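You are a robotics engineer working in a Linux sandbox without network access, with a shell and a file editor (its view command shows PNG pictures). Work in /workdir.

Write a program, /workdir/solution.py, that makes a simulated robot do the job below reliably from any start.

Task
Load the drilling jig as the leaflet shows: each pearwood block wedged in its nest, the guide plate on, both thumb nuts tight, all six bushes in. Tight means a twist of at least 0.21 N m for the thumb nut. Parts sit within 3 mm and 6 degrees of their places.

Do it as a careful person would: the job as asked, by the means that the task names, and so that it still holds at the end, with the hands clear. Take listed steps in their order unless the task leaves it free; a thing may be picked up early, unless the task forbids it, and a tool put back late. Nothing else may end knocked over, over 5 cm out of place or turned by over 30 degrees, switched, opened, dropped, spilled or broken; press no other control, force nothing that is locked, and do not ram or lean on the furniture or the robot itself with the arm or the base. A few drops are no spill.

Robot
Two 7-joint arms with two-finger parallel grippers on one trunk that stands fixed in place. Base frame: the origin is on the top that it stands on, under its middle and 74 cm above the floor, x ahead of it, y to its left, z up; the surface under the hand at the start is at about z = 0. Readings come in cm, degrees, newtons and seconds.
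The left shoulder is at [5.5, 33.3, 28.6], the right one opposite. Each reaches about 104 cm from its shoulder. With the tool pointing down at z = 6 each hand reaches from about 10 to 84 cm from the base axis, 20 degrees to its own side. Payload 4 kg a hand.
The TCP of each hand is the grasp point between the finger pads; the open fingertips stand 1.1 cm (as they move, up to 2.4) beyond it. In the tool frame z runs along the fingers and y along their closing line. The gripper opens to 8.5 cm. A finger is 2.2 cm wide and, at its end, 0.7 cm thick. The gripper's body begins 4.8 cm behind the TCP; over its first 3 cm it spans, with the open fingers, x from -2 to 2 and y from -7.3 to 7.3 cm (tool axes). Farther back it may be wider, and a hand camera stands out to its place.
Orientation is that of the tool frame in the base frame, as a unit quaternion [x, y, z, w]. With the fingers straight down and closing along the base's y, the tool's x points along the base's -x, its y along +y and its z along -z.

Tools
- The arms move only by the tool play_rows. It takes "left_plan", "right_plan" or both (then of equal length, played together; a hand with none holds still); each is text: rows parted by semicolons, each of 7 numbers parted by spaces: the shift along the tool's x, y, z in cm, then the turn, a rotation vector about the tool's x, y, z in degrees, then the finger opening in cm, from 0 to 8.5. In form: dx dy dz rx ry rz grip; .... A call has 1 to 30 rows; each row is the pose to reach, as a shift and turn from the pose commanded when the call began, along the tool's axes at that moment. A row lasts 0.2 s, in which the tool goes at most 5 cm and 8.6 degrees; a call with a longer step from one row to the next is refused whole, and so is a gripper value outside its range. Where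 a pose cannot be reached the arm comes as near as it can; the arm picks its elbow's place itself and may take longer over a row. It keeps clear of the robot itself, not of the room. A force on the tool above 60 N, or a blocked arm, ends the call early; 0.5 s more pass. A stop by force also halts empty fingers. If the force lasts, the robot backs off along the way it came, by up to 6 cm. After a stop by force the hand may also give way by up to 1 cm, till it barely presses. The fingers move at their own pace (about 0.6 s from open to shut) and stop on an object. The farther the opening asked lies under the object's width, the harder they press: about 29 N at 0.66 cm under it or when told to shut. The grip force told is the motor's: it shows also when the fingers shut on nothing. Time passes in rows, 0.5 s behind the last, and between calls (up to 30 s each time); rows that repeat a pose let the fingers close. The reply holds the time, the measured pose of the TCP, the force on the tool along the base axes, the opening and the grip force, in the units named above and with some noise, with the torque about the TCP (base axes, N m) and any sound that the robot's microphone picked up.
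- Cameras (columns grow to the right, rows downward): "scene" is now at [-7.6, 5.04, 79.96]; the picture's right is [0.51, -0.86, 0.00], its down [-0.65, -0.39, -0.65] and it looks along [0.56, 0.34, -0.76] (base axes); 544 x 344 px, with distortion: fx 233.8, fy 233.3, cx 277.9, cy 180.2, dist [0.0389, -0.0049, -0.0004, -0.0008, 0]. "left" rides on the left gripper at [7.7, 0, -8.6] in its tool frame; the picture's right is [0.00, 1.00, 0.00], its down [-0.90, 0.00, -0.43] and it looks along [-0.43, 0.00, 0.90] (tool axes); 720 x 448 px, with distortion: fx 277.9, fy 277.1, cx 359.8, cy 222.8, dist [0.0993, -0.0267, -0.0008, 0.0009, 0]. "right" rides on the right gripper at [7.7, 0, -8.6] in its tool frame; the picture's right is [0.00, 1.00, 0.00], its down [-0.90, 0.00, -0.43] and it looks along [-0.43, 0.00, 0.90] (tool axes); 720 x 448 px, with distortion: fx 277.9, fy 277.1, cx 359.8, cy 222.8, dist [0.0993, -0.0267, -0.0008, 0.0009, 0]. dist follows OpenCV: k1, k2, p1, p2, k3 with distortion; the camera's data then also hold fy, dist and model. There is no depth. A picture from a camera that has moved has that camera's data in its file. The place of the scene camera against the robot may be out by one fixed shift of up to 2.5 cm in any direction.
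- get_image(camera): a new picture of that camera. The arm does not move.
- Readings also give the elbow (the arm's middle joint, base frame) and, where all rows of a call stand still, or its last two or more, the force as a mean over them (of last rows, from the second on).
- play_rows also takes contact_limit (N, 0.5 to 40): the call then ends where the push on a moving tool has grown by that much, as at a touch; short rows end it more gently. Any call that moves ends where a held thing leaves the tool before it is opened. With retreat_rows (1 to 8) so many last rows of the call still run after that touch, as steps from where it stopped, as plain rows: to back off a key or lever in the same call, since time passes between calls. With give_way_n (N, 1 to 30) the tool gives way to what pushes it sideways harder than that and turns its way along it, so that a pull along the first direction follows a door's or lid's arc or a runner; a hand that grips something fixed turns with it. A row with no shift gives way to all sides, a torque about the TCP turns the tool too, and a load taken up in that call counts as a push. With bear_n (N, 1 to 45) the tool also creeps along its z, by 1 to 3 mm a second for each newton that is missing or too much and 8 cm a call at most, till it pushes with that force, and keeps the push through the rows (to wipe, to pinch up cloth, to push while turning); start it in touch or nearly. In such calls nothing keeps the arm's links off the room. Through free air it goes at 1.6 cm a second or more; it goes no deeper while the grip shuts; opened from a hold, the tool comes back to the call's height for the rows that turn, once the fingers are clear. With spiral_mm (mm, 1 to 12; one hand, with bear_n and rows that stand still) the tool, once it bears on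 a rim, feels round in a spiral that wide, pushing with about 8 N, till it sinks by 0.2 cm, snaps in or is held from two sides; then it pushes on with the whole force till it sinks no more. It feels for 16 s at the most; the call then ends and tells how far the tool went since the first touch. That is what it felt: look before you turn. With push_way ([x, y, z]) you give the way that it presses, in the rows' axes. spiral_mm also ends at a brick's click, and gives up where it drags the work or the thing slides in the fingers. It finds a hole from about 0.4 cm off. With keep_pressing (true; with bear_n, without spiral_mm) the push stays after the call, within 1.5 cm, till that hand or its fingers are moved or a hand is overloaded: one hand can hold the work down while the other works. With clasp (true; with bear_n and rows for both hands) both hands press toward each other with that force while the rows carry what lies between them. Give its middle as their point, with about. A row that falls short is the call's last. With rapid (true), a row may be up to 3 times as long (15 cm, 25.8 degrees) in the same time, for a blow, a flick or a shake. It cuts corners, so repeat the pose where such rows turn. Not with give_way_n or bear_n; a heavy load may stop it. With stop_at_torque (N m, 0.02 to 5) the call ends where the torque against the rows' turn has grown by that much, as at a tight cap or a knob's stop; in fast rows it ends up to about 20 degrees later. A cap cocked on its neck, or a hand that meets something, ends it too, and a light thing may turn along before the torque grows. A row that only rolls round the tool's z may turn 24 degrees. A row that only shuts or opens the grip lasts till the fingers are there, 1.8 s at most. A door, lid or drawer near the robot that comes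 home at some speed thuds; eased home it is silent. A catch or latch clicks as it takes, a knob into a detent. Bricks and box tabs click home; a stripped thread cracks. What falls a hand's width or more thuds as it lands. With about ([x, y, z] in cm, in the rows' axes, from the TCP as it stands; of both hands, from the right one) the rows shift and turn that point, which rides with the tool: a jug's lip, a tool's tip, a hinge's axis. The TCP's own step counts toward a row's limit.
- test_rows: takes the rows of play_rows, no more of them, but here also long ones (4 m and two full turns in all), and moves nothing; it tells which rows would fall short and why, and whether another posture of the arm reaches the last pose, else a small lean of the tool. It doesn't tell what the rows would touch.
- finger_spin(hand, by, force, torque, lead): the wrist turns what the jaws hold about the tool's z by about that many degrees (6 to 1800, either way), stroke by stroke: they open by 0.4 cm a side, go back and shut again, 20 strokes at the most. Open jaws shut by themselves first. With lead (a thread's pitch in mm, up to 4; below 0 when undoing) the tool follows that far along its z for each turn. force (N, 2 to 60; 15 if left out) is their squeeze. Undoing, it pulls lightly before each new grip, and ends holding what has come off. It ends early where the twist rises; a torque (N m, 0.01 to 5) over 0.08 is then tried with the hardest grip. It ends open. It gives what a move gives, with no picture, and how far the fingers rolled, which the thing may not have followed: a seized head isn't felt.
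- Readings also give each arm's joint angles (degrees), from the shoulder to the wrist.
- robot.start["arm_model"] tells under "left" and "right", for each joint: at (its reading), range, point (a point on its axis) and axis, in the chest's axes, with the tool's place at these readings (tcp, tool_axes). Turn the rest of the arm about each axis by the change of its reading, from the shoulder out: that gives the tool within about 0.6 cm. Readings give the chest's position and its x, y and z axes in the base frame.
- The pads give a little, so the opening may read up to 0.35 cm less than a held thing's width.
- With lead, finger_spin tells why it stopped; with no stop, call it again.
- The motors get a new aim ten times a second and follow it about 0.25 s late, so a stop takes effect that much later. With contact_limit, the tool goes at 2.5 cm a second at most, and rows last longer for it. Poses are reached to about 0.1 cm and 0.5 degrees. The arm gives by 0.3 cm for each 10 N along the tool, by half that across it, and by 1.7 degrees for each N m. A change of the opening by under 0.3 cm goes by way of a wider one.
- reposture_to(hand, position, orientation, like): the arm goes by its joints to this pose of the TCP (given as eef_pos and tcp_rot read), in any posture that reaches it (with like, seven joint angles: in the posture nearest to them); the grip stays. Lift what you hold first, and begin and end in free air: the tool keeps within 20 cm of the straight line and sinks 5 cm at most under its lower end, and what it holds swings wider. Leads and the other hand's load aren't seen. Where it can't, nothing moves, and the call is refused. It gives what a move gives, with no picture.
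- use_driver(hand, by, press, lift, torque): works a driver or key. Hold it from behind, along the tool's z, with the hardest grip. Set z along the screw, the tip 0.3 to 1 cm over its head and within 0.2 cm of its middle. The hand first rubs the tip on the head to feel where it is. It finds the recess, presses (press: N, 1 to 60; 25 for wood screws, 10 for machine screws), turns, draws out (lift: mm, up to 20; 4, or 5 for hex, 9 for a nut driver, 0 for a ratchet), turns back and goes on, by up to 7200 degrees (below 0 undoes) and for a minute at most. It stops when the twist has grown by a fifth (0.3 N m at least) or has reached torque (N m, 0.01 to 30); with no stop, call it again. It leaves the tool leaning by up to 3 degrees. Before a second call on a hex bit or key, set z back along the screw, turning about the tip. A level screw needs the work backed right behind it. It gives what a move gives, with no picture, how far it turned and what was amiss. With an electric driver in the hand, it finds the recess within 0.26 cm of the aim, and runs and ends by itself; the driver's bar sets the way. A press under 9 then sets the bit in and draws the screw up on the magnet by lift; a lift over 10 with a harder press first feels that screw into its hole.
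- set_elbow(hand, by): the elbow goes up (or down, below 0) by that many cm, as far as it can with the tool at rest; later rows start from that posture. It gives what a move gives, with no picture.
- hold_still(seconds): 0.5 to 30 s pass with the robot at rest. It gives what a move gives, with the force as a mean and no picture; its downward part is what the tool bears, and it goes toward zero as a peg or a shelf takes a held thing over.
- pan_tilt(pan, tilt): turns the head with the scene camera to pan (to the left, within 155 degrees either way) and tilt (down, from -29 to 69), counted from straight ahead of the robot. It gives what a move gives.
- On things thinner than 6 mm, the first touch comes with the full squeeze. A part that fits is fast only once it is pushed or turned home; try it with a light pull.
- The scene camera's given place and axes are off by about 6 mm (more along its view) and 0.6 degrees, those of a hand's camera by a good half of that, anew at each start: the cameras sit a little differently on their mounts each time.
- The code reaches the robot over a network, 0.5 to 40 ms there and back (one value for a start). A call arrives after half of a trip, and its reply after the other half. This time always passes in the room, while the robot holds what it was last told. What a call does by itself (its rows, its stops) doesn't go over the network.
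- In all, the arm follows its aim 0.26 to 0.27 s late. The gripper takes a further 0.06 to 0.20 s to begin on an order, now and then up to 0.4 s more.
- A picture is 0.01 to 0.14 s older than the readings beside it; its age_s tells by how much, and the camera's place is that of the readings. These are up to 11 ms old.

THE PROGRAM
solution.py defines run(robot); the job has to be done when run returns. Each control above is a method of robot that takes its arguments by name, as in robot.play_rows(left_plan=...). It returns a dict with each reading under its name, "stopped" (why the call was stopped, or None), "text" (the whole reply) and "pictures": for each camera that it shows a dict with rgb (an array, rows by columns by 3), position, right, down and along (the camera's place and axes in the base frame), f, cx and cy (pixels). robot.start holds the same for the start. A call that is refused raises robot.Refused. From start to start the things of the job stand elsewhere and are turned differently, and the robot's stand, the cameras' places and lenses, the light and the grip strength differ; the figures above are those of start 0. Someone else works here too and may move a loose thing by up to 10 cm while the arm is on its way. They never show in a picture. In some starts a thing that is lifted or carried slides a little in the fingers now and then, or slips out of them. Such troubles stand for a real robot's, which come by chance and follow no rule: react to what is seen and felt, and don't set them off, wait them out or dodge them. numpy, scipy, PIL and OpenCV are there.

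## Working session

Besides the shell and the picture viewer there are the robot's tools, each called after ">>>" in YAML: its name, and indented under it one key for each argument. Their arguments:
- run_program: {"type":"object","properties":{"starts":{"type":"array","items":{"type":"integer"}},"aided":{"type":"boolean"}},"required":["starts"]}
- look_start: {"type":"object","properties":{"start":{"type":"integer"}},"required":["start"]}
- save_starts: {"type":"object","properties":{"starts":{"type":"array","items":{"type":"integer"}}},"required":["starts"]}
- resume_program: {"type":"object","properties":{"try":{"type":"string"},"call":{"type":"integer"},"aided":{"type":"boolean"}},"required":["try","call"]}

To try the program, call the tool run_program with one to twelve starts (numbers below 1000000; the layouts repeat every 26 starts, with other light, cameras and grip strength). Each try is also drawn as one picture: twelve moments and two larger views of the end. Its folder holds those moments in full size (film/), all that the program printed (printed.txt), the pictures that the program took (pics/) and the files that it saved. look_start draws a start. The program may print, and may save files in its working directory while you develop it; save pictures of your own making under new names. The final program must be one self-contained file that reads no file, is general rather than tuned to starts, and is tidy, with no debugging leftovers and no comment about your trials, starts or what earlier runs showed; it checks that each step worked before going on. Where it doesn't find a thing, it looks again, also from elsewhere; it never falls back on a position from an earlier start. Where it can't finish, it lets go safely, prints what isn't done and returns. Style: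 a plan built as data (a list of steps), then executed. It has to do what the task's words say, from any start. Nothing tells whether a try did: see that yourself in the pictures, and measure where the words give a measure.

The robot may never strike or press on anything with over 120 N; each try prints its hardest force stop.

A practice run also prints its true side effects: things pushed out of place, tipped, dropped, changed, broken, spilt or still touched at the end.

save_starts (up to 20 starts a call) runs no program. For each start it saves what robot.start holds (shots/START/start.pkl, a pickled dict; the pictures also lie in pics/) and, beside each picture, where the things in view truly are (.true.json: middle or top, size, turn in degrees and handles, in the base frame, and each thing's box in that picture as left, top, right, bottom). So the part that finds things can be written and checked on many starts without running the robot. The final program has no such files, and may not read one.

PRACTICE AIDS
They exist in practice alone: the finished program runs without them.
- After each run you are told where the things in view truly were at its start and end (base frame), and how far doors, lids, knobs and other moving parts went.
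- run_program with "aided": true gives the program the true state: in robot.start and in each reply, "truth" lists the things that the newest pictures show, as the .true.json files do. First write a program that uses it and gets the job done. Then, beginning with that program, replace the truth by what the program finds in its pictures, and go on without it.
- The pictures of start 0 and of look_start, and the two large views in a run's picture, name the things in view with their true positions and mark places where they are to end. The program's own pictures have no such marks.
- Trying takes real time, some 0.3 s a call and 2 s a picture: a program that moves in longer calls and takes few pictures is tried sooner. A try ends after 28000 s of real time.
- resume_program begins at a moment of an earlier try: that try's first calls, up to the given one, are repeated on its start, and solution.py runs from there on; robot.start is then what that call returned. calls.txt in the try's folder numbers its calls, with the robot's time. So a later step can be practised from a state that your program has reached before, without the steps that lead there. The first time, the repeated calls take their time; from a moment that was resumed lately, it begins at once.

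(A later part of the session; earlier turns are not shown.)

```bash
cd /workdir; cat src/f_bench.py src/g_grasp.py
```

```text
# ---------------------------------------------------------------- what is known of the bench

BENCH_LOW, BENCH_HIGH = np.array([-2.0, -14.0]), np.array([72.0, 110.0])
FLOOR_PLAN = Grid(BENCH_LOW, BENCH_HIGH, 0.1)
TIP_POINTS = [(x, y, z) for y, z, xs in ((0, 0, (-1.1, 0, 1.1)), (0.9, 0, (-1.1, 0, 1.1)), (1.5, -0.55, (-0.8, 0.8)))
              for x in xs]


def disc(cells):
    return cv2.getStructuringElement(cv2.MORPH_ELLIPSE, (2 * cells + 1, 2 * cells + 1))


def height_map(things, grid):
    heights = np.zeros(grid.shape, np.float32)
    pieces = [carry(thing.T, corners) for thing in things for corners in thing.shape.corners]
    for piece in sorted(pieces, key=lambda piece: piece[:, 2].max()):
        outline = np.rint((piece[:, 1::-1] - grid.low[::-1]) / grid.cell * 16).astype(np.int32)
        cv2.fillConvexPoly(heights, cv2.convexHull(outline), float(piece[:, 2].max()), shift=4)
    return heights


class Terrain:
    """The heights of all that stands on the bench, widened by a row of margins."""
    MARGINS = np.array([0, 0.1, 0.2, 0.3, 0.5, 1.0, 2.0])

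    def __init__(self, things, clutter):
        self.heights = np.zeros((*FLOOR_PLAN.shape, len(self.MARGINS)), np.float16)
        layer = np.maximum(height_map(things, FLOOR_PLAN), clutter)
        for n, step in enumerate(np.diff(self.MARGINS, prepend=0)):
            layer = cv2.dilate(layer, np.ones((3, 3), np.uint8) if n == 2 else disc(round(step / FLOOR_PLAN.cell)))
            self.heights[..., n] = layer

    def gaps(self, T, points):
        """For each margin, how far the points stand above the terrain."""
        placed = carry(T, points)
        return (placed[:, 2:] - self.heights[FLOOR_PLAN.index(placed)]).min(0)

    def room(self, T, openings, gap):
        """How far the hand could stray sideways on its way straight down to T; below zero if it cannot get there."""
        gaps = np.min([self.gaps(T, hand_skin(round(opening, 1))) for opening in openings], axis=0)
        return np.r_[-1, self.MARGINS][np.sum(gaps >= gap)]

    def tip_room(self, poses, widths):
        """The same for the fingertips alone, in many poses at once."""
        tips = np.array([(x, side, side * y, z) for x, y, z in TIP_POINTS for side in (-1, 1)])
        local = np.stack(np.broadcast_arrays(tips[:, 0], tips[:, 1] * widths[:, None] / 2 + tips[:, 2],
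                                             tips[:, 3] + fingertip(widths)[:, None]), 2)
        placed = local @ poses[:, :3, :3].transpose(0, 2, 1) + poses[:, None, :3, 3]
        gaps = (placed[..., 2:].astype(np.float32) - self.heights[FLOOR_PLAN.index(placed)]).min(1)
        return np.r_[-1, self.MARGINS][np.sum(gaps >= 0.12, axis=1)]

    def safe_height(self, T, points):
        """The height of the tool from which on the points pass over everything, also over a part that has strayed."""
        return T[2, 3] + max(1.6 - self.gaps(T, points)[-1], 5.5 - T[2, 3] - (points @ T[2, :3]).min())

    def above(self, path, points):
        z = max(self.safe_height(T, points) for T in path)
        return [raised(T, max(z - T[2, 3], 0)) for T in path]


class Bench:
    def __init__(self, foot):
        self.foot = Thing('foot', pose(t=foot))
        self.jig, self.fixtures, self.parts, self.refuted = None, [self.foot], [], []
        self.clutter = np.zeros(FLOOR_PLAN.shape, np.float32)

    def things(self, *but):
        return [thing for thing in self.fixtures + self.parts if thing not in but]

    def loose(self, kind=None):
        return [part for part in self.parts if part.place is None and kind in (None, part.kind)]

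    def on_stud(self, part):
        x, y, z = carry(inverse(self.jig.T), part.at)
        return part.kind == 'nut' and np.hypot(x, abs(y) - STUD_Y) < 0.4 and z > SHOULDER_Z

    def terrain(self, *but, also=()):
        return Terrain(self.things(*but) + list(also), self.clutter)

    def best_fits(self, overview, kind, turned):
        guesses = overview.large_things(kind, 8, turned=turned)
        for guess in guesses:
            fit(guess, overview.views, self.fixtures, (5, 3, 2), ON_BENCH)
            guess.score *= guess.seen / (guess.seen + len(guess.shape.points))
        return sorted((guess for guess in guesses if guess.score > 0.2), key=by_score, reverse=True)

    def find_jig(self, views):
        jig = Overview(views, BENCH_LOW, BENCH_HIGH, []).large_things('jig', 1)[0]
        if fit(jig, views, (), (8, 6, 4, 3, 2, 1.5, 1.5), ON_BENCH, calibrate=True) < 0.25:
            raise Mishap('the jig is not to be seen')
        self.jig = jig

    def find_fixtures(self, overview):
        """The kit's two boards stand near the jig, and leaflets behind it."""
        for kind, count, turned in (('nut board', 1, 90), ('slot board', 1, 90), ('leaflet', 2, 30)):
            for guess in self.best_fits(overview, kind, turned):
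                x, y, _ = carry(inverse(self.jig.T), guess.at)
                free = not np.any(height_map([guess], overview.grid) * height_map(self.fixtures, overview.grid))
                if count and free and (x > 4 if kind == 'leaflet' else np.hypot(x, y) < 46):
                    self.fixtures.append(guess)
                    count -= 1

    def find_plate(self, overview):
        """The plate, at any height and tilt, in a list of one; an empty list if the pictures do not show it."""
        def fitted(T, views):
            plate = Thing('plate', T)
            fit(plate, views, self.fixtures, (8, 5, 3, 2, 1.5))
            plate.score *= plate.seen / (plate.seen + len(plate.shape.points)) * (not self.behind_leaflet(plate.at))
            return plate

        def nearest(T):
            return list(dict.fromkeys(view for y in (-12, 12) for view in best_views(carry(T, (0, y, 1)), overview.views, [], 3)))
        guesses = [guess.T for z in (0.5, 1.7, 3, 4.5, 6, 7.5) for guess in overview.large_things('plate', 2, z)]
        best = max((fitted(T @ pose(turn(EY, roll)), nearest(T)) for T in guesses for roll in (0, 30, -30)), key=by_score)
        best = max((fitted(best.T @ pose(t=y * EY), nearest(best.T)) for y in np.arange(-7, 7.1, 0.7)), key=by_score)
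        return [best] if best.score > 0.25 else []

    def behind_leaflet(self, at):
        spots = [carry(inverse(thing.T), at) for thing in self.fixtures if thing.kind == 'leaflet']
        return any(x > 0 and abs(y) < 21 for x, y, _ in spots)

    def taken(self, at, found):
        """Whether a place lies within something known or behind a leaflet, or has been looked at in vain."""
        within = any(thing.distance(at[None])[0] < (-0.4 if thing in self.fixtures else 0.3) for thing in self.things() + found)
        return within or self.behind_leaflet(at) or any(np.linalg.norm(at - place) < 1 for place in self.refuted)

    def find_parts(self, kind, spots, views, count):
        """Up to so many new parts of a kind among the spots, best first."""
        found, kept, looks = [], [], 0
        for _, at in spots:
            if looks < 2 * count + 4 and not self.taken(at, found):
                looks += 1
                found += filter(None, [identify(kind, at, views, self.things())])
        for part in sorted(found, key=by_score, reverse=True):
            core = carry(part.T, 0.6 * part.shape.skin)
            if part.score > 0.12 and all(other.distance(core).min() > 0 for other in kept + self.parts):
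                kept.append(part)
        return kept[:count]

    def find_clutter(self, overview):
        """Takes whatever else stands on the bench as a height map."""
        grid = overview.grid
        known = cv2.dilate(height_map(self.things(), grid), disc(3)) > 0
        shaded = [thing for thing in self.things() if thing.kind in ('jig', 'plate', 'foot')]
        known |= cv2.dilate(height_map(shaded, grid), disc(15)) > 0
        heights = np.zeros(grid.shape, np.float32)
        for z in (1, 2, 3):
            solid = ((overview.at(z)[..., 0] > 0.8) & ~known).astype(np.uint8)
            _, patch = cv2.connectedComponents(cv2.morphologyEx(solid, cv2.MORPH_OPEN, disc(3)))
            heights[(patch > 0) & (np.bincount(patch.ravel())[patch] * grid.cell ** 2 > 7)] = z + 1.2
        self.clutter = cv2.resize(heights, FLOOR_PLAN.shape[::-1], interpolation=cv2.INTER_NEAREST)

    def take_stock(self, views):
        overview = Overview(views, BENCH_LOW, BENCH_HIGH, KIT)
        self.fixtures, self.parts = [self.foot, self.jig], []
        self.find_fixtures(overview)
        self.parts = self.find_plate(overview)
        self.fixtures += [Thing('stand', plate.T) for plate in self.parts if plate.at[2] > 1.2]
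        for kind, spots in overview.spots([1.2, 2.0, 2.8], 60).items():
            self.parts += self.find_parts(kind, spots, views, KIT[kind])
        self.find_clutter(overview)

    def free_spots(self, part, count=4):
        """Open places on the bench, within easy reach and not far from the part, each with x pointing away from the arm.
        The plate lies lengthwise, and best on its stand.

        The part's own place is offered only every other time, so that it does not stay in a bad one."""
        grid = Grid(BENCH_LOW, BENCH_HIGH, 0.5)
        points = grid.points(0)
        things = self.things(part) if part.tries % 2 else self.things()
        busy = np.maximum(height_map(things, grid), self.clutter[FLOOR_PLAN.index(points)]) > 0
        for place in self.refuted:
            busy[grid.index(place)] = True
        free = ndimage.distance_transform_edt(~busy) * grid.cell
        if part.kind == 'plate':
            free = ndimage.minimum_filter1d(free, int(28 / grid.cell), axis=1)
        reach = np.linalg.norm(points - self.foot.at, axis=2)
        merit = np.minimum(free, 8.5) - 0.05 * np.linalg.norm(points - part.at, axis=2) - 0.05 * np.abs(reach - 42)
        merit[(reach < 29) | (reach > 58) | (points[..., 0] < 10) | (points[..., 0] > 55) | (points[..., 1] < 10)] = -9
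        spots = [raised(stand.T, -0.5) for stand in self.fixtures if stand.kind == 'stand' and part.kind == 'plate'
                 and np.linalg.norm(stand.at - part.at) > 2]
        for _ in range(count):
            at = points[np.unravel_index(merit.argmax(), merit.shape)]
            spots.append(pose(turn(EZ, 0 if part.kind == 'plate' else bearing(at - self.foot.at)), at))
            merit[np.linalg.norm(points - at, axis=2) < 10] = -9
        return spots


# ---------------------------------------------------------------- choosing a grip

PAD_HALF, PAD_LENGTH = 0.95, 3.5    # the part of a finger's pad that can be counted on
RELEASE = 0.4                       # how far the fingers open to let go


@dataclass
class Grip:
    held: np.ndarray     # the part's pose in the tool's frame
    width: float
    opening: float       # on the way down to the part
    target: np.ndarray   # where the part is to go


def square_up(part):
    """Spins a round part about its axis so that its x lies level."""
    z = part.T[:3, 2]
    x = unit(np.cross(EZ, z) if abs(z[2]) < 0.998 else np.cross(EY, z))
    part.T = pose(np.c_[x, np.cross(z, x), z], part.at)


def gripping_faces(part):
    """For each direction in which the fingers can close on a part: its width, the points that a pad may meet
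    and the length or area that each of them stands for. All in the part's frame."""
    if part.kind in ROUND:
        _, _, z, radius, half = part.shape.rods[0]
        line = np.outer(z + half * np.arange(-0.95, 1, 0.1), EZ)
        return [(turn(EZ, yaw)[:, 0], 2 * radius, line, half / 10) for yaw in range(0, 180, 15)]
    middle, half = part.shape.boxes[0].reshape(2, 3)
    faces = []
    for k in {'block': (0, 1, 2), 'wedge': (0, 1), 'plate': (0,)}[part.kind]:
        steps = [[0] if n == k else np.arange(0.06 - min(h, 4), min(h, 4), 0.125) for n, h in enumerate(half)]
        faces.append((np.eye(3)[k], 2 * half[k], middle + np.stack(np.meshgrid(*steps), -1).reshape(-1, 3), 0.125 ** 2))
    return faces


def hand_poses(part):
    """The poses in which the hand can hold a part as it lies, their merits and the widths between the pads."""
    R_part, poses, merits, widths = part.T[:3, :3], [], [], []
    for axis, width, contact, share in gripping_faces(part):
        closing = R_part @ axis
        if abs(closing[2]) > (0.15 if part.kind in ROUND else 0.4):
            continue
        down = unit(closing * closing[2] - EZ)
        own = R_part @ (EZ if axis[2] == 0 else EX)
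        aligned = wrap(np.degrees(np.arctan2(np.cross(down, own) @ closing, down @ own)), 10)
        for sign, tilt in itertools.product((1, -1), aligned + np.arange(-60, 61, 10)):
            z = turn(closing, tilt) @ down
            R = np.c_[np.cross(sign * closing, z), sign * closing, z]
            across, _, along = (contact @ R_part.T @ R).T
            offset, depth = (a.reshape(-1, 1) for a in np.meshgrid(np.arange(-1.8, 1.81, 0.3),
                                                                   along.min() + np.arange(0.5, 3, 0.15)))
            covered = (np.abs(across - offset) < PAD_HALF) & (along < depth - 0.1) & (along > depth - PAD_LENGTH)
            count = covered.sum(1)
            hold = count * share / 1.1 if part.kind in ROUND else np.sqrt(count * share) / 1.4
            centre = covered @ np.c_[across, along] / np.maximum(count, 1)[:, None]
            overhang = np.abs(centre @ (R[:, ::2].T @ np.cross(closing, EZ)))
            merit = (np.minimum(hold, 1) - 0.2 * np.abs(centre[:, 0] - offset[:, 0]) - 0.02 * (depth[:, 0] - along.min())
                     - (0.3 if part.kind == 'plate' else 0.05) * overhang)
            keep = hold > 0.45
            hands = np.tile(pose(R), (keep.sum(), 1, 1))
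            hands[:, :3, 3] = part.at + offset[keep] * R[:, 0] + (depth[keep] - fingertip(width)) * z
            poses.append(hands), merits.append(merit[keep]), widths.append(np.full(keep.sum(), width))
    if not poses:
        return np.zeros((0, 4, 4)), np.zeros(0), np.zeros(0)
    return np.concatenate(poses), np.concatenate(merits), np.concatenate(widths)


def pinching_poses(part):
    """The same for a part that lies too awkwardly for that: the pads may meet any two of its faces, anywhere."""
    skin, found = part.skin() - part.at, []
    yaws = bearing(part.T[:3, np.abs(part.T[2, :3]).argmin()]) + np.arange(0, 360, 15)
    for yaw, cant, tilt in itertools.product(yaws, range(-36, 37, 6), (0, 25, -25)):
        R = turn(EZ, yaw) @ turn(EX, cant) @ turn(EY, tilt) @ DOWN
        local = skin @ R
        for offset in np.arange(np.ceil(local[:, 0].min()), local[:, 0].max(), 0.5):
            swath = local[np.abs(local[:, 0] - offset) < 1.1]
            low, high = swath[:, 1].min(), swath[:, 1].max()
            near, far = (swath[(np.abs(swath[:, 1] - side) < 0.15) & (np.abs(swath[:, 0] - offset) < 0.8), ::2]
                         for side in (low, high))
            if not (0.9 < high - low < 6 and len(near) and len(far)):
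                continue
            facing = np.sum(np.linalg.norm(near[:, None] - far, axis=2).min(1) < 0.25)
            for bite in (0.4, 0.6, 0.9) if facing > 5 else ():
                depth = max(near[:, 1].min(), far[:, 1].min()) + bite
                hand = pose(R, part.at + R @ (offset, (low + high) / 2, depth - fingertip(high - low)))
                found.append((hand, bite + min(facing, 15) / 15 - 0.1 * abs(offset), high - low))
    return tuple(map(np.array, zip(*found)))


@dataclass
class Targets:
    """Poses in which a part may be put down, and how the hand may stand there."""
    poses: np.ndarray
    costs: np.ndarray
    ways: callable = hand_poses    # gives the poses in which the hand may take the part
    lean: float = 62
    gap: float = 0.12
    off_axis: float = np.inf
    across: tuple = (0, 0, 0)    # the direction along which the fingers had best close, as long as that is worth


def tightness(room):
    """What it costs when the fingers have only so much room."""
    return np.where(room < 0, np.inf, np.interp(room, (0, 0.1, 0.2, 0.3, 0.5), (1.0, 0.55, 0.25, 0.12, 0)))


def way_in(terrain, hand, width):
    """The opening with which the hand best comes down round a part, and the room that it then has on either side."""
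    best = (-1, width)
    for slack in (0.6, 0.35, 0.2):
        if slack > best[0]:
            best = max(best, (min(slack, terrain.room(hand, [width + 2 * slack], 0.12)), width + 2 * slack))
    return min(best[0], terrain.room(hand, [width], 0.12)), best[1]


def best_target(arm, terrain, held, width, targets, beat=-np.inf):
    """The target that suits the hand best with the part held so: its merit (at most zero) and its pose."""
    hands = targets.poses @ inverse(held)
    fine = (lean_of(hands) < targets.lean) & (np.abs(hands[:, 2, 1]) < 0.1) & (abs(held[0, 3]) < targets.off_axis)
    hands, poses, best = hands[fine], targets.poses[fine], None
    merits = arm.comfort(hands) - targets.costs[fine]
    merits += np.abs(hands[:, :3, 1] @ targets.across) - np.linalg.norm(targets.across)
    for k in np.argsort(-merits):
        if merits[k] <= beat:
            break
        merit = merits[k] - 0.5 * tightness(terrain.room(hands[k], [width, width + RELEASE / 2], targets.gap))
        if merit > beat:
            beat, best = merit + 0.02, poses[k]
    return beat, best


def choose_grip(arm, terrain, part, targets, least_room):
    """The best way to take a part from where it lies to one of the targets, or None."""
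    if part.kind in ROUND:
        square_up(part)
    hands, merits, widths = targets.ways(part)
    merits = merits + arm.comfort(hands)
    ups = np.unique(targets.poses[:, 2, :3].round(3), axis=0) @ part.T[:3, :3].T
    lean = np.degrees(np.arccos(np.clip(-hands[:, :3, 2] @ ups.T, -1, 1)))
    lean = np.where(np.abs(hands[:, :3, 1] @ ups.T) < 0.1, lean, 180).min(1, initial=180)
    keep = np.isfinite(merits) & (lean < targets.lean)
    hands, merits, widths, lean = hands[keep], merits[keep], widths[keep], lean[keep]
    room = terrain.tip_room(hands, widths)
    bounds = np.where(room >= least_room, merits - lean_cost(lean) - tightness(room), -np.inf)
    beat, best, outcomes = -np.inf, None, {}
    for k in np.argsort(-bounds):
        if bounds[k] <= beat + 0.04:
            break
        held = inverse(hands[k]) @ part.T
        key = ((held[:3, 2:] if part.kind in ROUND else held).round(2) + 0.0).tobytes()
        if merits[k] + outcomes.get(key, 0) <= beat:
            continue
        room, opening = way_in(terrain, hands[k], widths[k])
        merit = merits[k] - tightness(room)
        if room >= least_room and merit + outcomes.get(key, 0) > beat:
            outcomes[key], target = best_target(arm, terrain, held, widths[k], targets, beat - merit)
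            if target is not None:
                beat, best = merit + outcomes[key], Grip(held, widths[k], opening, target)
    return best


def resting_targets(part, spots, ups, ways=hand_poses):
    """The part set on the bench with one of these directions up; where the fingers are in the way, just above it.

    A part on its side is best laid across the arm's way, because from there it can always be stood up."""
    poses, costs = [], []
    for up in ups:
        R = swing(up, EZ)
        z = part.shape.depth(R)
        stands = part.kind != 'block' and up[2] > 0.9
        yaws = range(0, 360, 180 if part.kind == 'plate' else 30)
        for (n, spot), yaw, fall in itertools.product(enumerate(spots), yaws, [0] if stands else [0, 0.3, 0.6]):
            T = pose(turn(EZ, yaw) @ R, (z + fall) * EZ)
            poses.append(spot @ T)
            askew = max(abs(T[0, 2]) - 0.4, 0) * (part.kind not in ('block', 'plate'))
            costs.append((0.3 if part.kind == 'plate' else 0.05) * n + 0.6 * fall + 1.5 * askew)
    return Targets(np.array(poses), np.array(costs), ways=ways)
```

```bash
cd /workdir; cat src/h_hand.py
```

```text
# ---------------------------------------------------------------- looking, gripping and carrying

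# Poses from which the hand's camera covers the bench: the TCP's bearing and distance from the arm's foot,
# its height, the hand's lean and its roll.
SURVEY = (
    (84, 62, 19, 18, 0), (66, 62, 17, 18, 0), (50, 60, 19, 18, 0), (40, 44, 18, 15, 0), (62, 42, 17, 12, 0),
    (85, 42, 17, 12, 0), (95, 22, 17, -10, 0), (65, 24, 17, 0, 0), (38, 26, 17, 5, 0), (12, 26, 17, 5, 0),
    (-16, 26, 17, 5, 0), (-45, 22, 17, -8, 0), (-55, 18, 17, -20, -80), (-10, 18, 17, -20, -80), (35, 18, 17, -20, -80),
    (70, 18, 17, -20, 80), (20, 18, 17, -20, 80), (-35, 18, 17, -20, 80), (-35, 38, 17, 15, 0), (-18, 46, 19, 22, 0),
    (0, 40, 18, 15, 0), (20, 42, 18, 15, 0),
)
SEEN = 0.25     # the score from which on a part counts as seen
HOVER = 1.5     # how far above its way in a part is held for a last look


@dataclass(eq=False)
class Viewpoint:
    T: np.ndarray
    side: np.ndarray     # from the place toward the camera
    merit: float


class Hand:
    """The arm at work on the bench."""

    def __init__(self, robot):
        self.arm = Arm(robot, 'left')
        self.bench = Bench(self.arm.foot)
        self.load = self.grip = None

    def body(self, opening):
        """The points of the hand and of what it holds."""
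        skins = [hand_skin(round(opening, 1)), hand_skin(round(self.arm.opening, 1))]
        return np.vstack(skins + ([carry(self.grip.held, self.load.shape.skin)] if self.load else []))

    def route(self, A, B, terrain, body):
        """A way from above A to above B that passes over everything."""
        return terrain.above(self.arm.arc(A, B), body)

    def go(self, path, **options):
        stop = self.arm.play(path, **options)
        self.check_hold()
        distance, turned = apart(self.arm.T, path[-1])
        if stop or distance > 0.7 or turned > 3:
            self.arm.shunned.append(path[-1])
            raise Mishap(stop or 'the arm fell short')

    def travel(self, T, opening=None):
        """Goes straight up, across and straight down to T."""
        arm = self.arm
        path = self.route(arm.T, T, self.bench.terrain(self.load), self.body(opening or arm.opening))
        if path[0][2, 3] > arm.T[2, 3] + 0.3:
            self.go(between(arm.T, path[0], 2.5))
        arm.grip = opening or arm.grip
        self.go(path[1:])
        if path[-1][2, 3] > T[2, 3] + 0.05:
            self.go(between(arm.T, T, 0.5), contact_limit=8)

    def rise(self):
        terrain = self.bench.terrain(self.load)
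        lift = terrain.safe_height(self.arm.T, self.body(self.arm.opening)) - self.arm.T[2, 3]
        if lift > 0:
            self.arm.move(raised(self.arm.T, lift), 1.5)

    def relax(self):
        """Lifts the hand clear, lets the elbow rise and unwinds the wrist and the shoulder."""
        arm = self.arm
        self.rise()
        if abs(arm.joints[6]) > 120 or abs(arm.polar(arm.T)[5]) > ROLL_RANGE:
            turns = [arm.T @ pose(turn(EZ, -roll)) for roll in np.linspace(0, arm.joints[6], 22)]
            arm.play(self.bench.terrain().above(turns, self.body(arm.opening)))
        if abs(arm.joints[2]) > 30:
            arm.call('set_elbow', hand=arm.side, by=25)
        if arm.twisted(60):
            rest = arm.stance(72, 47, 27, 15, 0)
            arm.move(raised(arm.T, max(18 - arm.T[2, 3], 0)))
            arm.play(self.route(arm.T, rest, self.bench.terrain(), self.body(arm.opening)))
            if arm.twisted(35):
                arm.reposture(rest)

    # -- looking

    def survey_views(self):
        arm, views = self.arm, []
        for stance in SURVEY:
            self.travel(self.bench.terrain().above([arm.stance(*stance)], hand_skin(8.5))[0], 8.5)
            views.append(arm.look())
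        self.relax()
        return views

    def viewpoints(self, at, distance, terrain, others, twist):
        """Poses round a place from which the camera sees it."""
        outward, found = bearing(at - self.arm.foot), []
        probes = at + np.array([(0.8, 0, 0.3), (-0.8, 0, 0.3), (0, 0.8, 0.3), (0, -0.8, 0.3), (0, 0, 0.8)])
        near = [thing for thing in others if thing.distance(at[None])[0] < 12]
        for roll in np.arange(-130, 131, 20) + twist:
            turns = [tool_axes(outward, lean, roll) for lean in (0, 8, -8, 16, -16, -24, -32, -40)]
            poses = np.array([pose(R, at - distance * R[:, 2]) for R in turns])
            for T in poses[np.isfinite(self.arm.comfort(poses))][:1]:
                lift = max(terrain.safe_height(T, hand_skin(8.5)) - T[2, 3], 0)
                eye = carry(raised(T, lift), MOUNT[:3, 3])
                hidden = np.mean(sum(thing.hides(probes, eye, 0) for thing in near) > 0)
                merit = self.arm.comfort(raised(T, lift)[None])[0] - 0.06 * lift - hidden
                found.append(Viewpoint(raised(T, lift), unit(eye - at), merit))
        return [point for point in found if np.isfinite(point.merit)]

    def look_at(self, at, count=2, distance=6.5, but=None, twist=0):
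        """Pictures of a place from as many sides."""
        def worth(group):
            spread = min((angle(a.side, b.side) for a, b in itertools.combinations(used + list(group), 2)), default=0)
            return np.mean([point.merit for point in group]) + min(spread, 50) / 60
        arm, terrain, used, views = self.arm, self.bench.terrain(), [], []
        options = self.viewpoints(at, distance, terrain, self.bench.things(but), twist)
        end = -1 if arm.polar(arm.T)[5] > 0 else 0
        while options and len(views) < count:
            point = max(itertools.combinations(options, min(count - len(views), len(options))), key=worth)[end]
            options.remove(point)
            if arm.reaches(self.route(arm.T, point.T, terrain, self.body(8.5))):
                self.travel(point.T, 8.5)
                used.append(point)
                views.append(arm.look())
        if len(views) < 2:
            raise Mishap('a place cannot be seen from two sides')
        return views

    def inspect(self, part):
        """Takes a close look at a loose part and corrects its pose; returns the pictures, or none if it is not there."""
        others, twist = self.bench.things(part), (0, 7, -7)[part.tries % 3]
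        if part.kind == 'plate':
            views = [view for y in (-8, 8) for view in self.look_at(carry(part.T, y * EY), 2, 8, part, twist)]
            guesses = [Thing('plate', part.T)] + self.bench.find_plate(Overview(views, part.at - 28, part.at + 28, []))
            seen = max(guesses, key=lambda guess: fit(guess, views, others, (8, 5, 3, 2, 1.5, 1.5)))
        else:
            views = self.look_at(part.at, 2, but=part, twist=twist)
            seen = identify(part.kind, part.at, views, others, thorough=True)
            if seen is None or seen.score < 1.6 * SEEN or np.linalg.norm(seen.at - part.at) > 0.8:
                at = seen.at if seen and seen.score > 0.6 * SEEN else part.at
                views += self.look_at(at, 3, but=part, twist=twist + 10)
                seen = identify(part.kind, at, views, others, thorough=True)
        if seen is None or seen.score < SEEN:
            return []
        part.T, part.score = seen.T, seen.score
        return views

    def search(self, kind, near):
        """Looks for a part that is missing: round the place where it was last, and then all over the bench."""
        bench = self.bench
        for whole in ([True] if near is None else [False, True]):
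            if whole:
                views, low, high = self.survey_views(), BENCH_LOW, BENCH_HIGH
            else:
                span = 28 if kind == 'plate' else 15
                views, low, high = self.look_at(near * (1, 1, 0), 5, 15), near - span, near + span
            overview = Overview(views, low, high, [kind] if kind in KIT else [])
            if kind == 'plate':
                guesses = bench.find_plate(overview)
            else:
                guesses = bench.find_parts(kind, overview.spots(np.arange(1.2, 8.5, 0.8), 40)[kind], views, 4)
            for guess in guesses:
                if self.inspect(guess) and all(part.distance(guess.at[None])[0] > 0 for part in bench.parts):
                    bench.parts.append(guess)
                    return guess
                bench.refuted.append(guess.at)
        bench.refuted = bench.refuted[2:]
        raise Mishap(f'a {kind} is nowhere to be seen')

    def replace(self, part):
        """Drops a part that is not where it was thought to be from what is known, and looks for it."""
        self.bench.parts.remove(part)
        found = self.search(part.kind, part.at)
        found.tries = part.tries + 1
        return found

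    # -- gripping

    def holding(self):
        return -0.5 < self.arm.opening - self.grip.width < 0.3

    def check_hold(self):
        if self.load:
            self.load.T = self.arm.T @ self.grip.held
            if not self.holding():
                raise Mishap(f'the {self.load.kind} is not between the fingers as it should be')

    def plan_grip(self, part, targets, least_room, terrain, onward):
        """The best grip that the arm can really reach, on the way from the part to one of the targets.

        A target is passed over at first if the part could not be taken from there to any of the onward ones."""
        for n in range(14):
            grip = choose_grip(self.arm, terrain, part, targets, least_room)
            if grip is None:
                break
            laid = Thing(part.kind, grip.target)
            if onward and n < 8 and not any(choose_grip(self.arm, terrain, laid, later, 0.2) for later in onward):
                alike = np.linalg.norm((targets.poses - grip.target)[:, :2, 2:], axis=(1, 2)) < 0.3
                targets.costs[alike] += 1
                continue
            body = hand_skin(round(grip.opening, 1))
            pick, put = part.T @ inverse(grip.held), grip.target @ inverse(grip.held)
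            there = self.route(self.arm.T, pick, terrain, body) + [pick]
            if self.arm.reaches(there) and self.arm.reaches(there + self.route(pick, put, terrain, body) + [put]):
                return grip
        return None

    def pick_up(self, part, grip, views):
        arm, others = self.arm, in_the_way(part.at, views, self.bench.things(part))
        pick = part.T @ inverse(grip.held)
        clear = part.skin()[:, 2].max() - carry(pick, hand_skin(round(grip.opening, 1)))[:, 2].min()
        self.travel(raised(pick, clear + 2), grip.opening)
        view, seen = arm.look(), Thing(part.kind, part.T)
        fit(seen, views + [view], others, (2, 1.5))
        alone = Thing(part.kind, seen.T)
        if fit(alone, [view], others, (2,), FIXED) < 0.6 * SEEN and alone.seen > 25:
            raise Mishap(f'the {part.kind} has moved')
        part.T = shifted(part.T, (seen.at - part.at) * (1, 1, 0))
        pick = part.T @ inverse(grip.held)
        arm.settle(raised(pick, clear + 0.4), 0.08)
        self.go(between(arm.T, pick, 0.3), contact_limit=4)
        arm.settle(pick)
        grip.held = shifted(grip.held, (inverse(arm.T) @ part.T - grip.held)[:3, 3] * (1, 0, 1))
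        arm.set_grip(0)
        self.load, self.grip = part, grip
        self.check_hold()
        screwed = self.bench.on_stud(part)
        if screwed:
            self.unscrew()
        stuck = arm.move(raised(arm.T, 2.5), 0.5, contact_limit=10)
        self.check_hold()
        if stuck:
            arm.move(pick, 0.3, contact_limit=4)
            self.let_go(grip.opening - grip.width)
            raise Mishap(f'the {part.kind} does not come free')
        if screwed:
            self.relax()

    def unscrew(self):
        """Runs the nut between the fingers off its stud."""
        arm, self.load.tight = self.arm, False
        for _ in range(5):
            arm.spin(-1080, -NUT_LEAD, 1)
            if self.holding():
                arm.set_grip(0)
                return
        self.load = None
        raise Mishap('the nut does not come off its stud')

    def look_at_load(self):
        """Finds how the part lies between the fingers."""
        self.grip.held = held_pose(self.load.kind, self.grip.held, self.arm.look())
        self.check_hold()

    def hold_over(self, target, height):
        """Brings the part to that height over the target; returns the hand's pose at the target itself."""
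        self.travel(raised(target @ inverse(self.grip.held), height + HOVER))
        self.look_at_load()
        return target @ inverse(self.grip.held)

    def let_go(self, by=RELEASE):
        self.load.T = self.arm.T @ self.grip.held
        self.load = None
        self.arm.set_grip(self.arm.opening + by)
        self.arm.move(raised(self.arm.T, 2), 0.5)
        self.rise()

    def set_down(self, target):
        hand = self.hold_over(target, 0)
        self.arm.settle(raised(hand, 0.6), 0.15)
        self.arm.move(raised(hand, -0.15), 0.15, contact_limit=2.5)
        self.check_hold()
        if self.arm.T[2, 3] > hand[2, 3] + 1:
            self.bench.refuted.append(target[:3, 3])
            raise Mishap('something is in the way on the bench')
        self.let_go(1.0)

    def put_aside(self):
        """Sets what the hand holds on a free place, the right way up if that can be done."""
        part, terrain = self.load, self.bench.terrain(self.load)
        self.relax()
        self.look_at_load()
        spots = self.bench.free_spots(part)
        for ups in ([EZ], RESTS[part.kind]):
            _, target = best_target(self.arm, terrain, self.grip.held, self.grip.width, resting_targets(part, spots, ups))
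            if target is not None:
                return self.set_down(target)
        depth = part.shape.depth(part.T[:3, :3])
        return self.set_down(pose(part.T[:3, :3], carry(spots[0], depth * EZ)))
```

```bash
cd /workdir; cat src/i_job.py; cat patch.py inject.py resume.py
```

```text
# ---------------------------------------------------------------- the job

ROUNDS, MISHAPS = 22, 8    # how often a step is taken up, and how often it may go wrong
NUT_TORQUE = 0.3
THREAD = 0.7    # how far above its place a nut takes the thread
PLAY = 0.35     # blocks and wedges come down this far short of what they are to lie against
GIVE = 0.03     # how far the arm gives for each newton


@dataclass(eq=False)
class Place:
    """Where a part belongs, in the jig's frame, and how it gets there."""
    name: str
    kind: str
    at: tuple
    turns: list          # the ways it may be turned there
    way_in: float        # how far above its place it first meets the jig
    lean: float          # how far the hand may lean as it puts the part in
    fit_in: callable
    rests_on: list = ()  # the places to look at again if something goes wrong with this one

    def poses(self, jig):
        return np.array([jig.T @ pose(R, self.at) for R in self.turns])

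    def targets(self, jig):
        return Targets(self.poses(jig), np.zeros(len(self.turns)), lean=self.lean, gap=0.25,
                       off_axis=0.1 if self.kind == 'nut' else np.inf, across=jig.T[:3, 1] * 0.3 * (self.kind == 'block'))

    def ups(self):
        return list(np.unique(np.round([R[2] for R in self.turns]) + 0.0, axis=0))

    def holds(self, part, jig):
        poses = self.poses(jig)
        square = angle(part.T[:3, 2], EZ) < 10 if self.kind in ROUND else min(apart(part.T, T)[1] for T in poses) < 5
        return square and np.linalg.norm(part.at - poses[0][:3, 3]) < 0.24


def aside_ups(part):
    """Which way up a part is best set aside."""
    return [part.T[2, :3] if part.kind == 'block' else EZ]


class Job(Hand):
    """Each step returns whether it is done; `attempt` repeats it until it is."""

    def __init__(self, robot, places):
        super().__init__(robot)
        self.robot, self.places, self.upset = robot, places, False

    def attempt(self, name, step, *arguments):
        mishaps = 0
        for n in range(ROUNDS):
            if n % 3 == 0:
                self.arm.shunned.clear()
            try:
                self.empty_hand()
                self.relax()
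                if step(self, *arguments):
                    return
            except Mishap as mishap:
                print(f'{name}: {mishap}')
                mishaps, self.upset = mishaps + 1, True
                if mishaps == MISHAPS:
                    break
        raise Failure(f'{name} would not go')

    def park_other_hand(self):
        other = Arm(self.robot, 'right')
        return not other.move(pose(other.T[:3, :3], other.foot + (26, 0, 35)))

    def survey(self):
        bench, views = self.bench, self.survey_views()
        self.arm.camera.bench = np.median(np.vstack([view.rgb[20:240:8, 20:700:8].reshape(-1, 3) for view in views]), 0)
        bench.find_jig(views)
        bench.take_stock(views)
        close = [view for y in (9, 0, -9) for view in self.look_at(carry(bench.jig.T, (-1, y, 4)), 3, but=bench.jig)]
        fit(bench.jig, close + views[::3], bench.parts, (4, 3, 2, 1.5, 1.5, 1.5), ON_BENCH, calibrate=True)
        for view in views:
            view.update()
        bench.take_stock(views + close[1::3])
        return True

    def empty_hand(self):
        if self.load and self.holding():
            self.put_aside()
        elif self.load and self.arm.opening < 0.3:
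            part, self.load = self.load, None
            self.rise()
            self.replace(part)
        elif self.load:
            self.let_go(1.0)

    def examine(self, part):
        """The part as it really lies, and close pictures of it."""
        part.tries += 1
        views = self.inspect(part)
        if not views:
            part = self.replace(part)
            views = self.inspect(part)
        if not views:
            raise Mishap(f'the {part.kind} cannot be made out')
        return part, views

    def options(self, part, ups, place):
        """Where a part may go, from the best to the worst: its place, the bench with the right side up,
        the bench half way there, and the bench as it lies."""
        now, spots = part.T[2, :3], self.bench.free_spots(part)
        rests = RESTS[part.kind][:2] + RESTS[part.kind][2::3] if part.kind in ROUND else RESTS[part.kind]
        way = [min(angle(rest, up) for up in ups) for rest in [now] + rests]
        groups = [ups, [rest for rest, left in zip(rests, way[1:]) if 0 < left < way[0] - 30],
                  [rest for rest in rests if angle(rest, now) < 50]]
        options = [resting_targets(part, spots, group) for group in groups if group]
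        return ([place.targets(self.bench.jig)] if place else []) + options

    def first_grip(self, part, options, least_room, terrain):
        for n, targets in enumerate(options):
            grip = self.plan_grip(part, targets, least_room, terrain, options[:n])
            if grip:
                return grip
        return None

    def take(self, part, views, ups, place=None):
        """Picks the part up, or else clears a neighbour out of its way; tells whether it is now held for its place."""
        bench, options = self.bench, self.options(part, ups, place)
        terrain = bench.terrain(part)
        for least_room in (0.2, 0.1, 0):
            grip = self.first_grip(part, options, least_room, terrain)
            if grip:
                self.pick_up(part, grip, views)
                if place and place.holds(Thing(part.kind, grip.target), bench.jig):
                    return True
                self.set_down(grip.target)
                return False
            for other in self.neighbours(part, with_plate=least_room == 0):
                aside = resting_targets(other, bench.free_spots(other), RESTS[other.kind][:1] + [other.T[2, :3]])
                if (any(choose_grip(self.arm, bench.terrain(part, other), part, targets, least_room) for targets in options)
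                        and choose_grip(self.arm, bench.terrain(other), other, aside, least_room)):
                    return self.set_aside(other)
        now = part.T[2, :3]
        as_it_lies = [now, min(RESTS[part.kind], key=lambda rest: angle(rest, now))]
        grip = self.plan_grip(part, resting_targets(part, bench.free_spots(part), as_it_lies, pinching_poses), 0, terrain, [])
        if grip is None:
            raise Mishap(f'there is no room for the fingers round the {part.kind}')
        self.upset = True
        self.pick_up(part, grip, views)
        self.set_down(grip.target)
        return False

    def neighbours(self, part, with_plate):
        others = [other for other in self.bench.loose() if other is not part and (with_plate or other.kind != 'plate')]
        gaps = [part.distance(other.skin()).min() for other in others]
        return [others[k] for k in np.argsort(gaps)[:3] if gaps[k] < 8]

    def set_aside(self, part):
        part, views = self.examine(part)
        return self.take(part, views, aside_ups(part))

    def obstructs(self, part):
        """Whether a loose part lies in the way of the work, or where the work would shut it in."""
        bench, skin = self.bench, part.skin()
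        if part.kind == 'plate':
            return part.at[2] > 3
        loaded = [Thing(place.kind, place.poses(bench.jig)[0]) for place in self.places]
        if any(thing.distance(skin).min() < 0.3 for thing in loaded + bench.loose('plate')):
            return True
        if part.harmless_at is not part.T and bench.jig.distance(skin).min() < 4:
            terrain = bench.terrain(part, *bench.loose('plate'), also=loaded)
            options = self.options(part, aside_ups(part), None)
            if not any(choose_grip(self.arm, terrain, part, targets, 0.3) for targets in options):
                return True
        part.harmless_at = part.T
        return False

    def next_part(self, place):
        """What lies in the way comes first; then the part of the right kind that needs the least turning."""
        def trouble(part):
            turning = min(angle(part.T[2, :3], up) for up in place.ups())
            return turning - 100 * (part.tries % 5 > 0) + 300 * (part.tries // 5)
        strays = [part for part in self.bench.loose() if self.obstructs(part)]
        if strays:
            return max(strays, key=lambda part: (part.kind != place.kind, part.at[2] - part.tries))
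        return min(self.bench.loose(place.kind) or [self.search(place.kind, None)], key=trouble)

    def install(self, place):
        if self.upset and place.rests_on:
            self.check(place.rests_on)
        self.upset = False
        part = self.next_part(place)
        if part.kind != place.kind:
            return self.set_aside(part)
        part, views = self.examine(part)
        if place.holds(part, self.bench.jig) and (part.tight or part.kind != 'nut'):
            part.place = place
            return True
        if not self.take(part, views, place.ups(), place):
            return False
        place.fit_in(self, self.bring_to(place), place)
        part.place, part.T = place, self.grip.target
        return self.sits(part)

    def bring_to(self, place):
        """Holds the part just above its way in; returns the hand's pose for the part in its place."""
        hand = self.hold_over(self.grip.target, place.way_in)
        room = self.bench.terrain(self.load).room(hand, [self.grip.width], -0.1)
        if lean_of(hand) > place.lean + 2 or room < 0:
            raise Mishap(f'the {place.kind} has slid in the fingers')
        return hand

    def sink(self, hand, start, degrees=0.4):
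        """Lowers the part from that height until it meets something; returns how high the hand then stands."""
        self.arm.settle(raised(hand, start), degrees=degrees)
        self.arm.move(raised(hand, -0.3), 0.25, contact_limit=3)
        self.check_hold()
        return self.arm.T[2, 3] - hand[2, 3]

    def lower(self, hand, start, degrees=0.4):
        """Lowers the part into its place, and feels for the way where it catches."""
        if self.sink(hand, start, degrees) > 0.35:
            self.arm.press(6, spiral_mm=3)
            self.check_hold()
        if self.arm.T[2, 3] > hand[2, 3] + 0.7:
            raise Mishap(f'it stands {self.arm.T[2, 3] - hand[2, 3]:.1f} cm too high')

    def push_home(self, force):
        self.arm.press(force)
        self.check_hold()
        self.arm.move(raised(self.arm.T, GIVE * force - 0.06), 0.3)
        self.let_go()

    def seat_block(self, hand, place):
        far = self.bench.jig.T[:3, 0]
        self.lower(shifted(hand, -PLAY * far), place.way_in + 0.4)
        self.arm.move(shifted(self.arm.T, (PLAY + 0.5) * far + 0.04 * EZ), 0.1, contact_limit=12)
        self.push_home(6)

    def drive_wedge(self, hand, place):
        """The wedge comes down beside the block, closes up to it, and is driven in along its face."""
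        arm, far = self.arm, self.bench.jig.T[:3, 0]
        beside = shifted(hand, -PLAY * far)
        arm.settle(raised(beside, place.way_in + 0.4), 0.08)
        self.go(between(arm.T, raised(beside, NEST_DEPTH + 0.5), 0.3), contact_limit=3)
        self.lower(hand, NEST_DEPTH + 0.4)
        arm.move(shifted(arm.T, 0.6 * far + 0.04 * EZ), 0.1, contact_limit=4)
        self.push_home(22)

    def lay_plate(self, hand, place):
        self.lower(hand, place.way_in + 0.4, degrees=0.2)
        self.push_home(10)

    def push_bush(self, hand, place):
        self.lower(hand, place.way_in + 0.4)
        self.push_home(12)

    def tighten_nut(self, hand, place):
        arm = self.arm
        if self.sink(hand, place.way_in + 0.4) > THREAD + 0.12:
            arm.press(6, spiral_mm=3)
        else:
            arm.press(5)
        self.check_hold()
        part, self.load = self.load, None
        for _ in range(8):
            tight = arm.spin(720, NUT_LEAD, NUT_TORQUE)
            part.T = self.grip.target
            arm.settle(pose(arm.T[:3, :3], hand[:3, 3]), 0.1, 1)
            if tight:
                break
        part.tight = tight and arm.spin(60, NUT_LEAD, NUT_TORQUE)
        self.relax()
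        if not part.tight:
            raise Mishap('the nut does not come tight')

    def shows_in_place(self, part, views):
        others = in_the_way(part.at, views, self.bench.things(part))
        seen = refit(part, views, others)
        return seen.score > SEEN and part.place.holds(seen, self.bench.jig)

    def sits(self, part):
        """Looks whether a part is in its place; if it is not, it counts as loose again."""
        aims = [carry(part.T, y * EY) for y in (-9, 9)] if part.kind == 'plate' else [part.at + 0.5 * EZ]
        views = []
        for twist in (0, 10):
            views += [view for at in aims for view in self.look_at(at, 2, but=part, twist=twist)]
            if self.shows_in_place(part, views):
                return True
        print(f'{part.place.name} is not in its place')
        part.place, self.upset = None, True
        return False

    def confirm(self, place, views):
        """Puts a part right that has been disturbed since it went in."""
        parts = [part for part in self.bench.parts if part.place is place]
        if not any(self.shows_in_place(part, best_views(part.at, views, [])) or self.sits(part) for part in parts):
            self.attempt(place.name, Job.install, place)

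    def check(self, places):
        views = [view for y in (9, 0, -9) for view in self.look_at(carry(self.bench.jig.T, (-1.5, y, 6.5)), 2)]
        for place in places:
            self.confirm(place, views)
        return True

    def finish(self):
        """Puts down what the hand may still hold, and lifts it clear."""
        arm = self.arm
        if self.load and self.holding():
            try:
                self.put_aside()
            except Mishap:
                arm.move(raised(arm.T, 2 - arm.T[2, 3]), 0.5, contact_limit=3)
                self.let_go(1.0)
        arm.move(raised(arm.T, max(25 - arm.T[2, 3], 0)))


def list_places():
    """Where the parts belong, in the leaflet's order."""
    cube = Rotation.create_group('O').as_matrix()
    spins = [turn(EZ, yaw) for yaw in range(0, 360, 15)]
    plate_top = SHOULDER_Z + 1
    blocks, wedges = [], []
    for n, (y, half_width, floor) in enumerate(NESTS, 1):
        on_edge = half_width < 2
        turns = [R for R in cube if abs(R[1 if on_edge else 2, 2]) > 0.5]
        at = (POCKET_X[1] - 2.25, y, floor + (2.25 if on_edge else 1.3))
        blocks.append(Place(f'block {n}', 'block', at, turns, NEST_DEPTH, 26, Job.seat_block))
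        at = (POCKET_X[0] + 0.525, y, floor + 2)
        wedges.append(Place(f'wedge {n}', 'wedge', at, spins[::12], BLOCK_TOP - floor, 42, Job.drive_wedge, blocks[-1:]))
    plate = Place('guide plate', 'plate', (0, 0, plate_top - 0.5), [R for R in cube if abs(R[0, 0] * R[1, 1]) > 0.5],
                  STUD_TOP - SHOULDER_Z, 26, Job.lay_plate, blocks + wedges)
    nuts = [Place(f'thumb nut {n}', 'nut', (0, y, plate_top + 0.72), spins, STUD_TOP - plate_top, 3, Job.tighten_nut)
            for n, y in enumerate((STUD_Y, -STUD_Y), 1)]
    bushes = [Place(f'{kind} {n}', kind, (0, y, plate_top), spins, 1.1, 12, Job.push_bush)
              for kind, holes in (('small bush', SMALL_HOLES), ('large bush', LARGE_HOLES)) for n, y in enumerate(holes, 1)]
    return blocks + wedges + [plate] + nuts + bushes


def build_plan(places):
    """The steps in their order, each as its name, a method of the job and that method's arguments."""
    nested = [place for place in places if place.kind in ('block', 'wedge')]
    on_top = [place for place in places if place not in nested]
    return [('parking the right hand', Job.park_other_hand),
            ('survey', Job.survey),
            *((place.name, Job.install, place) for place in nested),
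            ('checking the nests', Job.check, nested),
            *((place.name, Job.install, place) for place in on_top),
            ('last check', Job.check, [place for place in on_top if 'bush' in place.kind])]


def run(robot):
    places = list_places()
    job, plan = Job(robot, places), build_plan(places)
    try:
        while plan:
            job.attempt(*plan[0])
            plan.pop(0)
        print('The jig is loaded.')
    except Failure as failure:
        print(f'Stopped, since {failure}. Not done: ' + ', '.join(step[0] for step in plan))
    finally:
        job.finish()


# ======== development logging ========
import pickle, time, traceback
KIND={'pearwood block':'block','locking wedge':'wedge','small drill bush':'small bush','large drill bush':'large bush','thumb nut':'nut','guide plate':'plate'}
class Rec:
    def __init__(s,robot): s.r=robot;s.start=robot.start;s.Refused=robot.Refused;s.log=[];s.n=0;s.truth=[];s.clock=0;s.pics=0
    def __getattr__(s,name):
        def call(**kw):
            rep=getattr(s.r,name)(**kw);s.n+=1
            s.clock=rep.get('clock',s.clock)
            if rep.get('truth') is not None and name=='get_image': s.truth=rep['truth']
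            if name=='get_image': s.pics+=1
            s.log.append((name,kw,{k:({c:{a:b for a,b in p.items() if a!='rgb'} for c,p in v.items()} if k=='pictures' else v) for k,v in rep.items()}))
            return rep
        return call
REC=None;LOG=[];T0=time.time()
def log(*a): LOG.append('c%d p%d t%.0f r%.0f '%(REC.n,REC.pics,REC.clock,time.time()-T0)+' '.join(str(x) for x in a))
def r2(v,n=2): return np.round(v,n).tolist()
def vs(kind,T):
    l=[t for t in REC.truth if KIND.get(t['name'])==kind]
    if not l: return ''
    t=min(l,key=lambda t:np.linalg.norm(T[:3,3]-t['centre']))
    return 'err %s tilt %.0f/%d'%(r2(T[:3,3]-t['centre']),angle(T[:3,2],EZ),t['tilt'])
def wrap_(cls,name,after,before=None):
    f=getattr(cls,name) if isinstance(cls,type) else cls[name]
    def g(*a,**k):
        if before: before(*a,**k)
        try: out=f(*a,**k)
        except Mishap as m:
            log('  !',name,str(m)[:150]);raise
        if after: after(out,*a,**k)
        return out
    if isinstance(cls,type): setattr(cls,name,g)
    else: cls[name]=g
G=globals()
wrap_(Job,'survey',lambda o,s:[log('mount',r2(s.arm.camera.error[:3]),r2(np.degrees(s.arm.camera.error[3:])),'jig',r2(s.bench.jig.at),r2(bearing(s.bench.jig.T[:2,0])))]+[log(' ',t.kind,r2(t.at,1),'t%.0f'%angle(t.T[:3,2],EZ),r2(t.score)) for t in s.bench.things()[1:]])
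wrap_(Job,'install',None,lambda s,p:log('==',p.name))
wrap_(Hand,'inspect',lambda o,s,p:log('inspect',p.kind,len(o),r2(p.at),r2(p.score),vs(p.kind,p.T)))
wrap_(Hand,'search',lambda o,s,k,n:log('found',r2(o.at)),lambda s,k,n:log('search',k,n))
wrap_(Hand,'pick_up',lambda o,s,p,g,v:log('picked',s.arm.opening),lambda s,p,g,v:log('grip',p.kind,'lean %.0f>%.0f'%(lean_of(p.T@inverse(g.held)),lean_of(g.target@inverse(g.held))),'w',r2(g.width),r2(g.opening),'held',r2(g.held[:3,3]),'to',r2(g.target[:3,3],1)))
_lal=Hand.look_at_load
def lal(s):
    h=s.grip.held;_lal(s)
    log('load',r2((s.grip.held-h)[:3,3]),r2(rotvec(s.grip.held[:3,:3]@h[:3,:3].T),1),vs(s.load.kind,s.load.T))
    HELDS.append((REC.pics,s.load.kind,h,s.arm.opening,s.arm.camera.error.copy(),s.arm.camera.bench))
Hand.look_at_load=lal;HELDS=[]
wrap_(Arm,'press',lambda o,s,f,**k:(k or s.reply['stopped']) and log('  press',f,k,r2(s.T[:3,3]),s.reply['left_contact_force'],(s.reply['stopped'] or '')[27:90],[l for l in s.reply['text'].split('\n') if 'hear' in l]))
wrap_(Arm,'spin',lambda o,s,*a:log('  spin',o,r2(s.T[:3,3]),s.reply.get('fingers rolled'),[l for l in s.reply['text'].split('\n') if 'stop' in l or 'sound' in l or 'hear' in l]))
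wrap_(Arm,'reaches',lambda o,s,p:o or log('  unreachable',r2(p[-1][:3,3],1),r2(s.polar(p[-1]),0),REC.log[-1][2]['text'][:200]))
wrap_(Job,'sink',lambda o,s,h,*a,**k:log('sink',r2((s.arm.T-h)[:3,3])))
wrap_(Hand,'let_go',None,lambda s,*a:log('let go',r2((s.arm.T@s.grip.held-s.grip.target)[:3,3])))
wrap_(Arm,'call',lambda o,s,c,**k:c=='set_elbow' and log('  elbow',s.joints))
wrap_(Job,'check',None,lambda s,p:log('== check'))
wrap_(Place,'holds',lambda o,s,p,j:p.seen and np.linalg.norm(p.at-s.poses(j)[0][:3,3])<1.5 and log('sits',s.name,o,r2(p.score),p.seen,r2(p.at-s.poses(j)[0][:3,3]),'t%.0f'%(angle(p.T[:3,2],EZ) if p.kind in ROUND else min(apart(p.T,T)[1] for T in s.poses(j))),vs(p.kind,p.T)))
wrap_(Hand,'put_aside',None,lambda s:log('put aside'))
wrap_(Hand,'go',None)
wrap_(Job,'attempt',None)
wrap_(Job,'set_aside',None,lambda s,p:log('aside',p.kind,r2(p.at,1)))
wrap_(Arm,'reposture',lambda o,s,T:log('  reposture',s.joints),lambda s,T:log('  flipped',s.joints))
_run=run
def run(robot):
    global REC
    REC=Rec(robot)
    try: _run(REC)
    except Exception: print(traceback.format_exc()[-900:])
    finally:
        open('log.txt','w').write('\n'.join(LOG)+'\n');pickle.dump((REC.log,HELDS,{k:v for k,v in robot.start.items() if k!='pictures'}),open('rec.pkl','wb'))
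        print('calls',REC.n,'pics',REC.pics,'clock %.0f real %.0f'%(REC.clock,time.time()-T0))

import random
_travel=Hand.travel;DROPS=[];RNG=random.Random()
def travel(s,T,opening=None):
    if s.load and RNG.random()<(0.15 if s.load.kind!='plate' else .9 if DROPS.count('plate')<1 else .3) and len(DROPS)<7:
        arm=s.arm;DROPS.append(s.load.kind)
        path=s.route(arm.T,T,s.bench.terrain(s.load),s.body(arm.opening))
        k=RNG.randrange(1,len(path)) if len(path)>1 else 1
        arm.play(path[:k]);w=arm.opening
        a=arm.rows(between(arm.T,path[k-1]))['left_plan'];arm.grip=w+.7
        arm.call('play_rows',**arm.rows([arm.T,arm.T]+between(arm.T,path[min(k,len(path)-1)])[:1]));arm.set_grip(0)
        log('INJECT drop',s.load.kind,r2((arm.T@s.grip.held)[:3,3],1),'lean %.0f'%lean_of(arm.T));s.check_hold()
    return _travel(s,T,opening)
Hand.travel=travel
MISHAPS=4
_att=Job.attempt
def att(s,name,*a):
    try: _att(s,name,*a)
    except Failure as f:
        print('FAILED',f);log('FAILED',f)
        if not any(w in name for w in('block','wedge','bush','nut')) or sum('FAILED' in l for l in LOG)>1: raise
Job.attempt=att

CASES={684:(8,['guide plate']),958:(8,['guide plate'])}
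_ts=Bench.take_stock
def ts(s,views):
    overview = Overview(views, BENCH_LOW, BENCH_HIGH, KIT)
    s.fixtures, s.parts = [s.foot, s.jig], []
    s.find_fixtures(overview)
    s.fixtures.append(Thing('stand',s.jig.T@pose(t=(-11.65,0,1.7))))
    s.parts=s.find_plate(overview)
    for pl in PL[:DONE]:
        t=Thing(pl.kind,pl.poses(s.jig)[0]);t.place=pl;s.parts.append(t)
    for kind, spots in overview.spots([0.6,1.2, 2.0, 2.8], 60).items():
        n=KIT[kind]-sum(p.kind==kind for p in s.parts)
        if n: s.parts += s.find_parts(kind, spots, views, n)
    s.find_clutter(overview)
Bench.take_stock=ts
_bp=build_plan
def build_plan(places):
    global PL,DONE
    PL=places;DONE,names=CASES.get(round(REC.start['clock']),(5,['wedge 2','wedge 3','wedge 4','guide plate']))
    return [('open',lambda j:(j.arm.set_grip(8.5),True)[1]),('survey',Job.survey),('u',lambda j:(setattr(j,'upset',True),True)[1])]+[s for s in _bp(places) if s[0] in names]
_run2=run
def run(robot):
    class R:
        def __getattr__(s,n): return getattr(robot,n)
    r=R();rep=robot.get_image(camera='left');r.start={**robot.start,**rep,'clock':robot.start['clock']}
    _run2(r)
```

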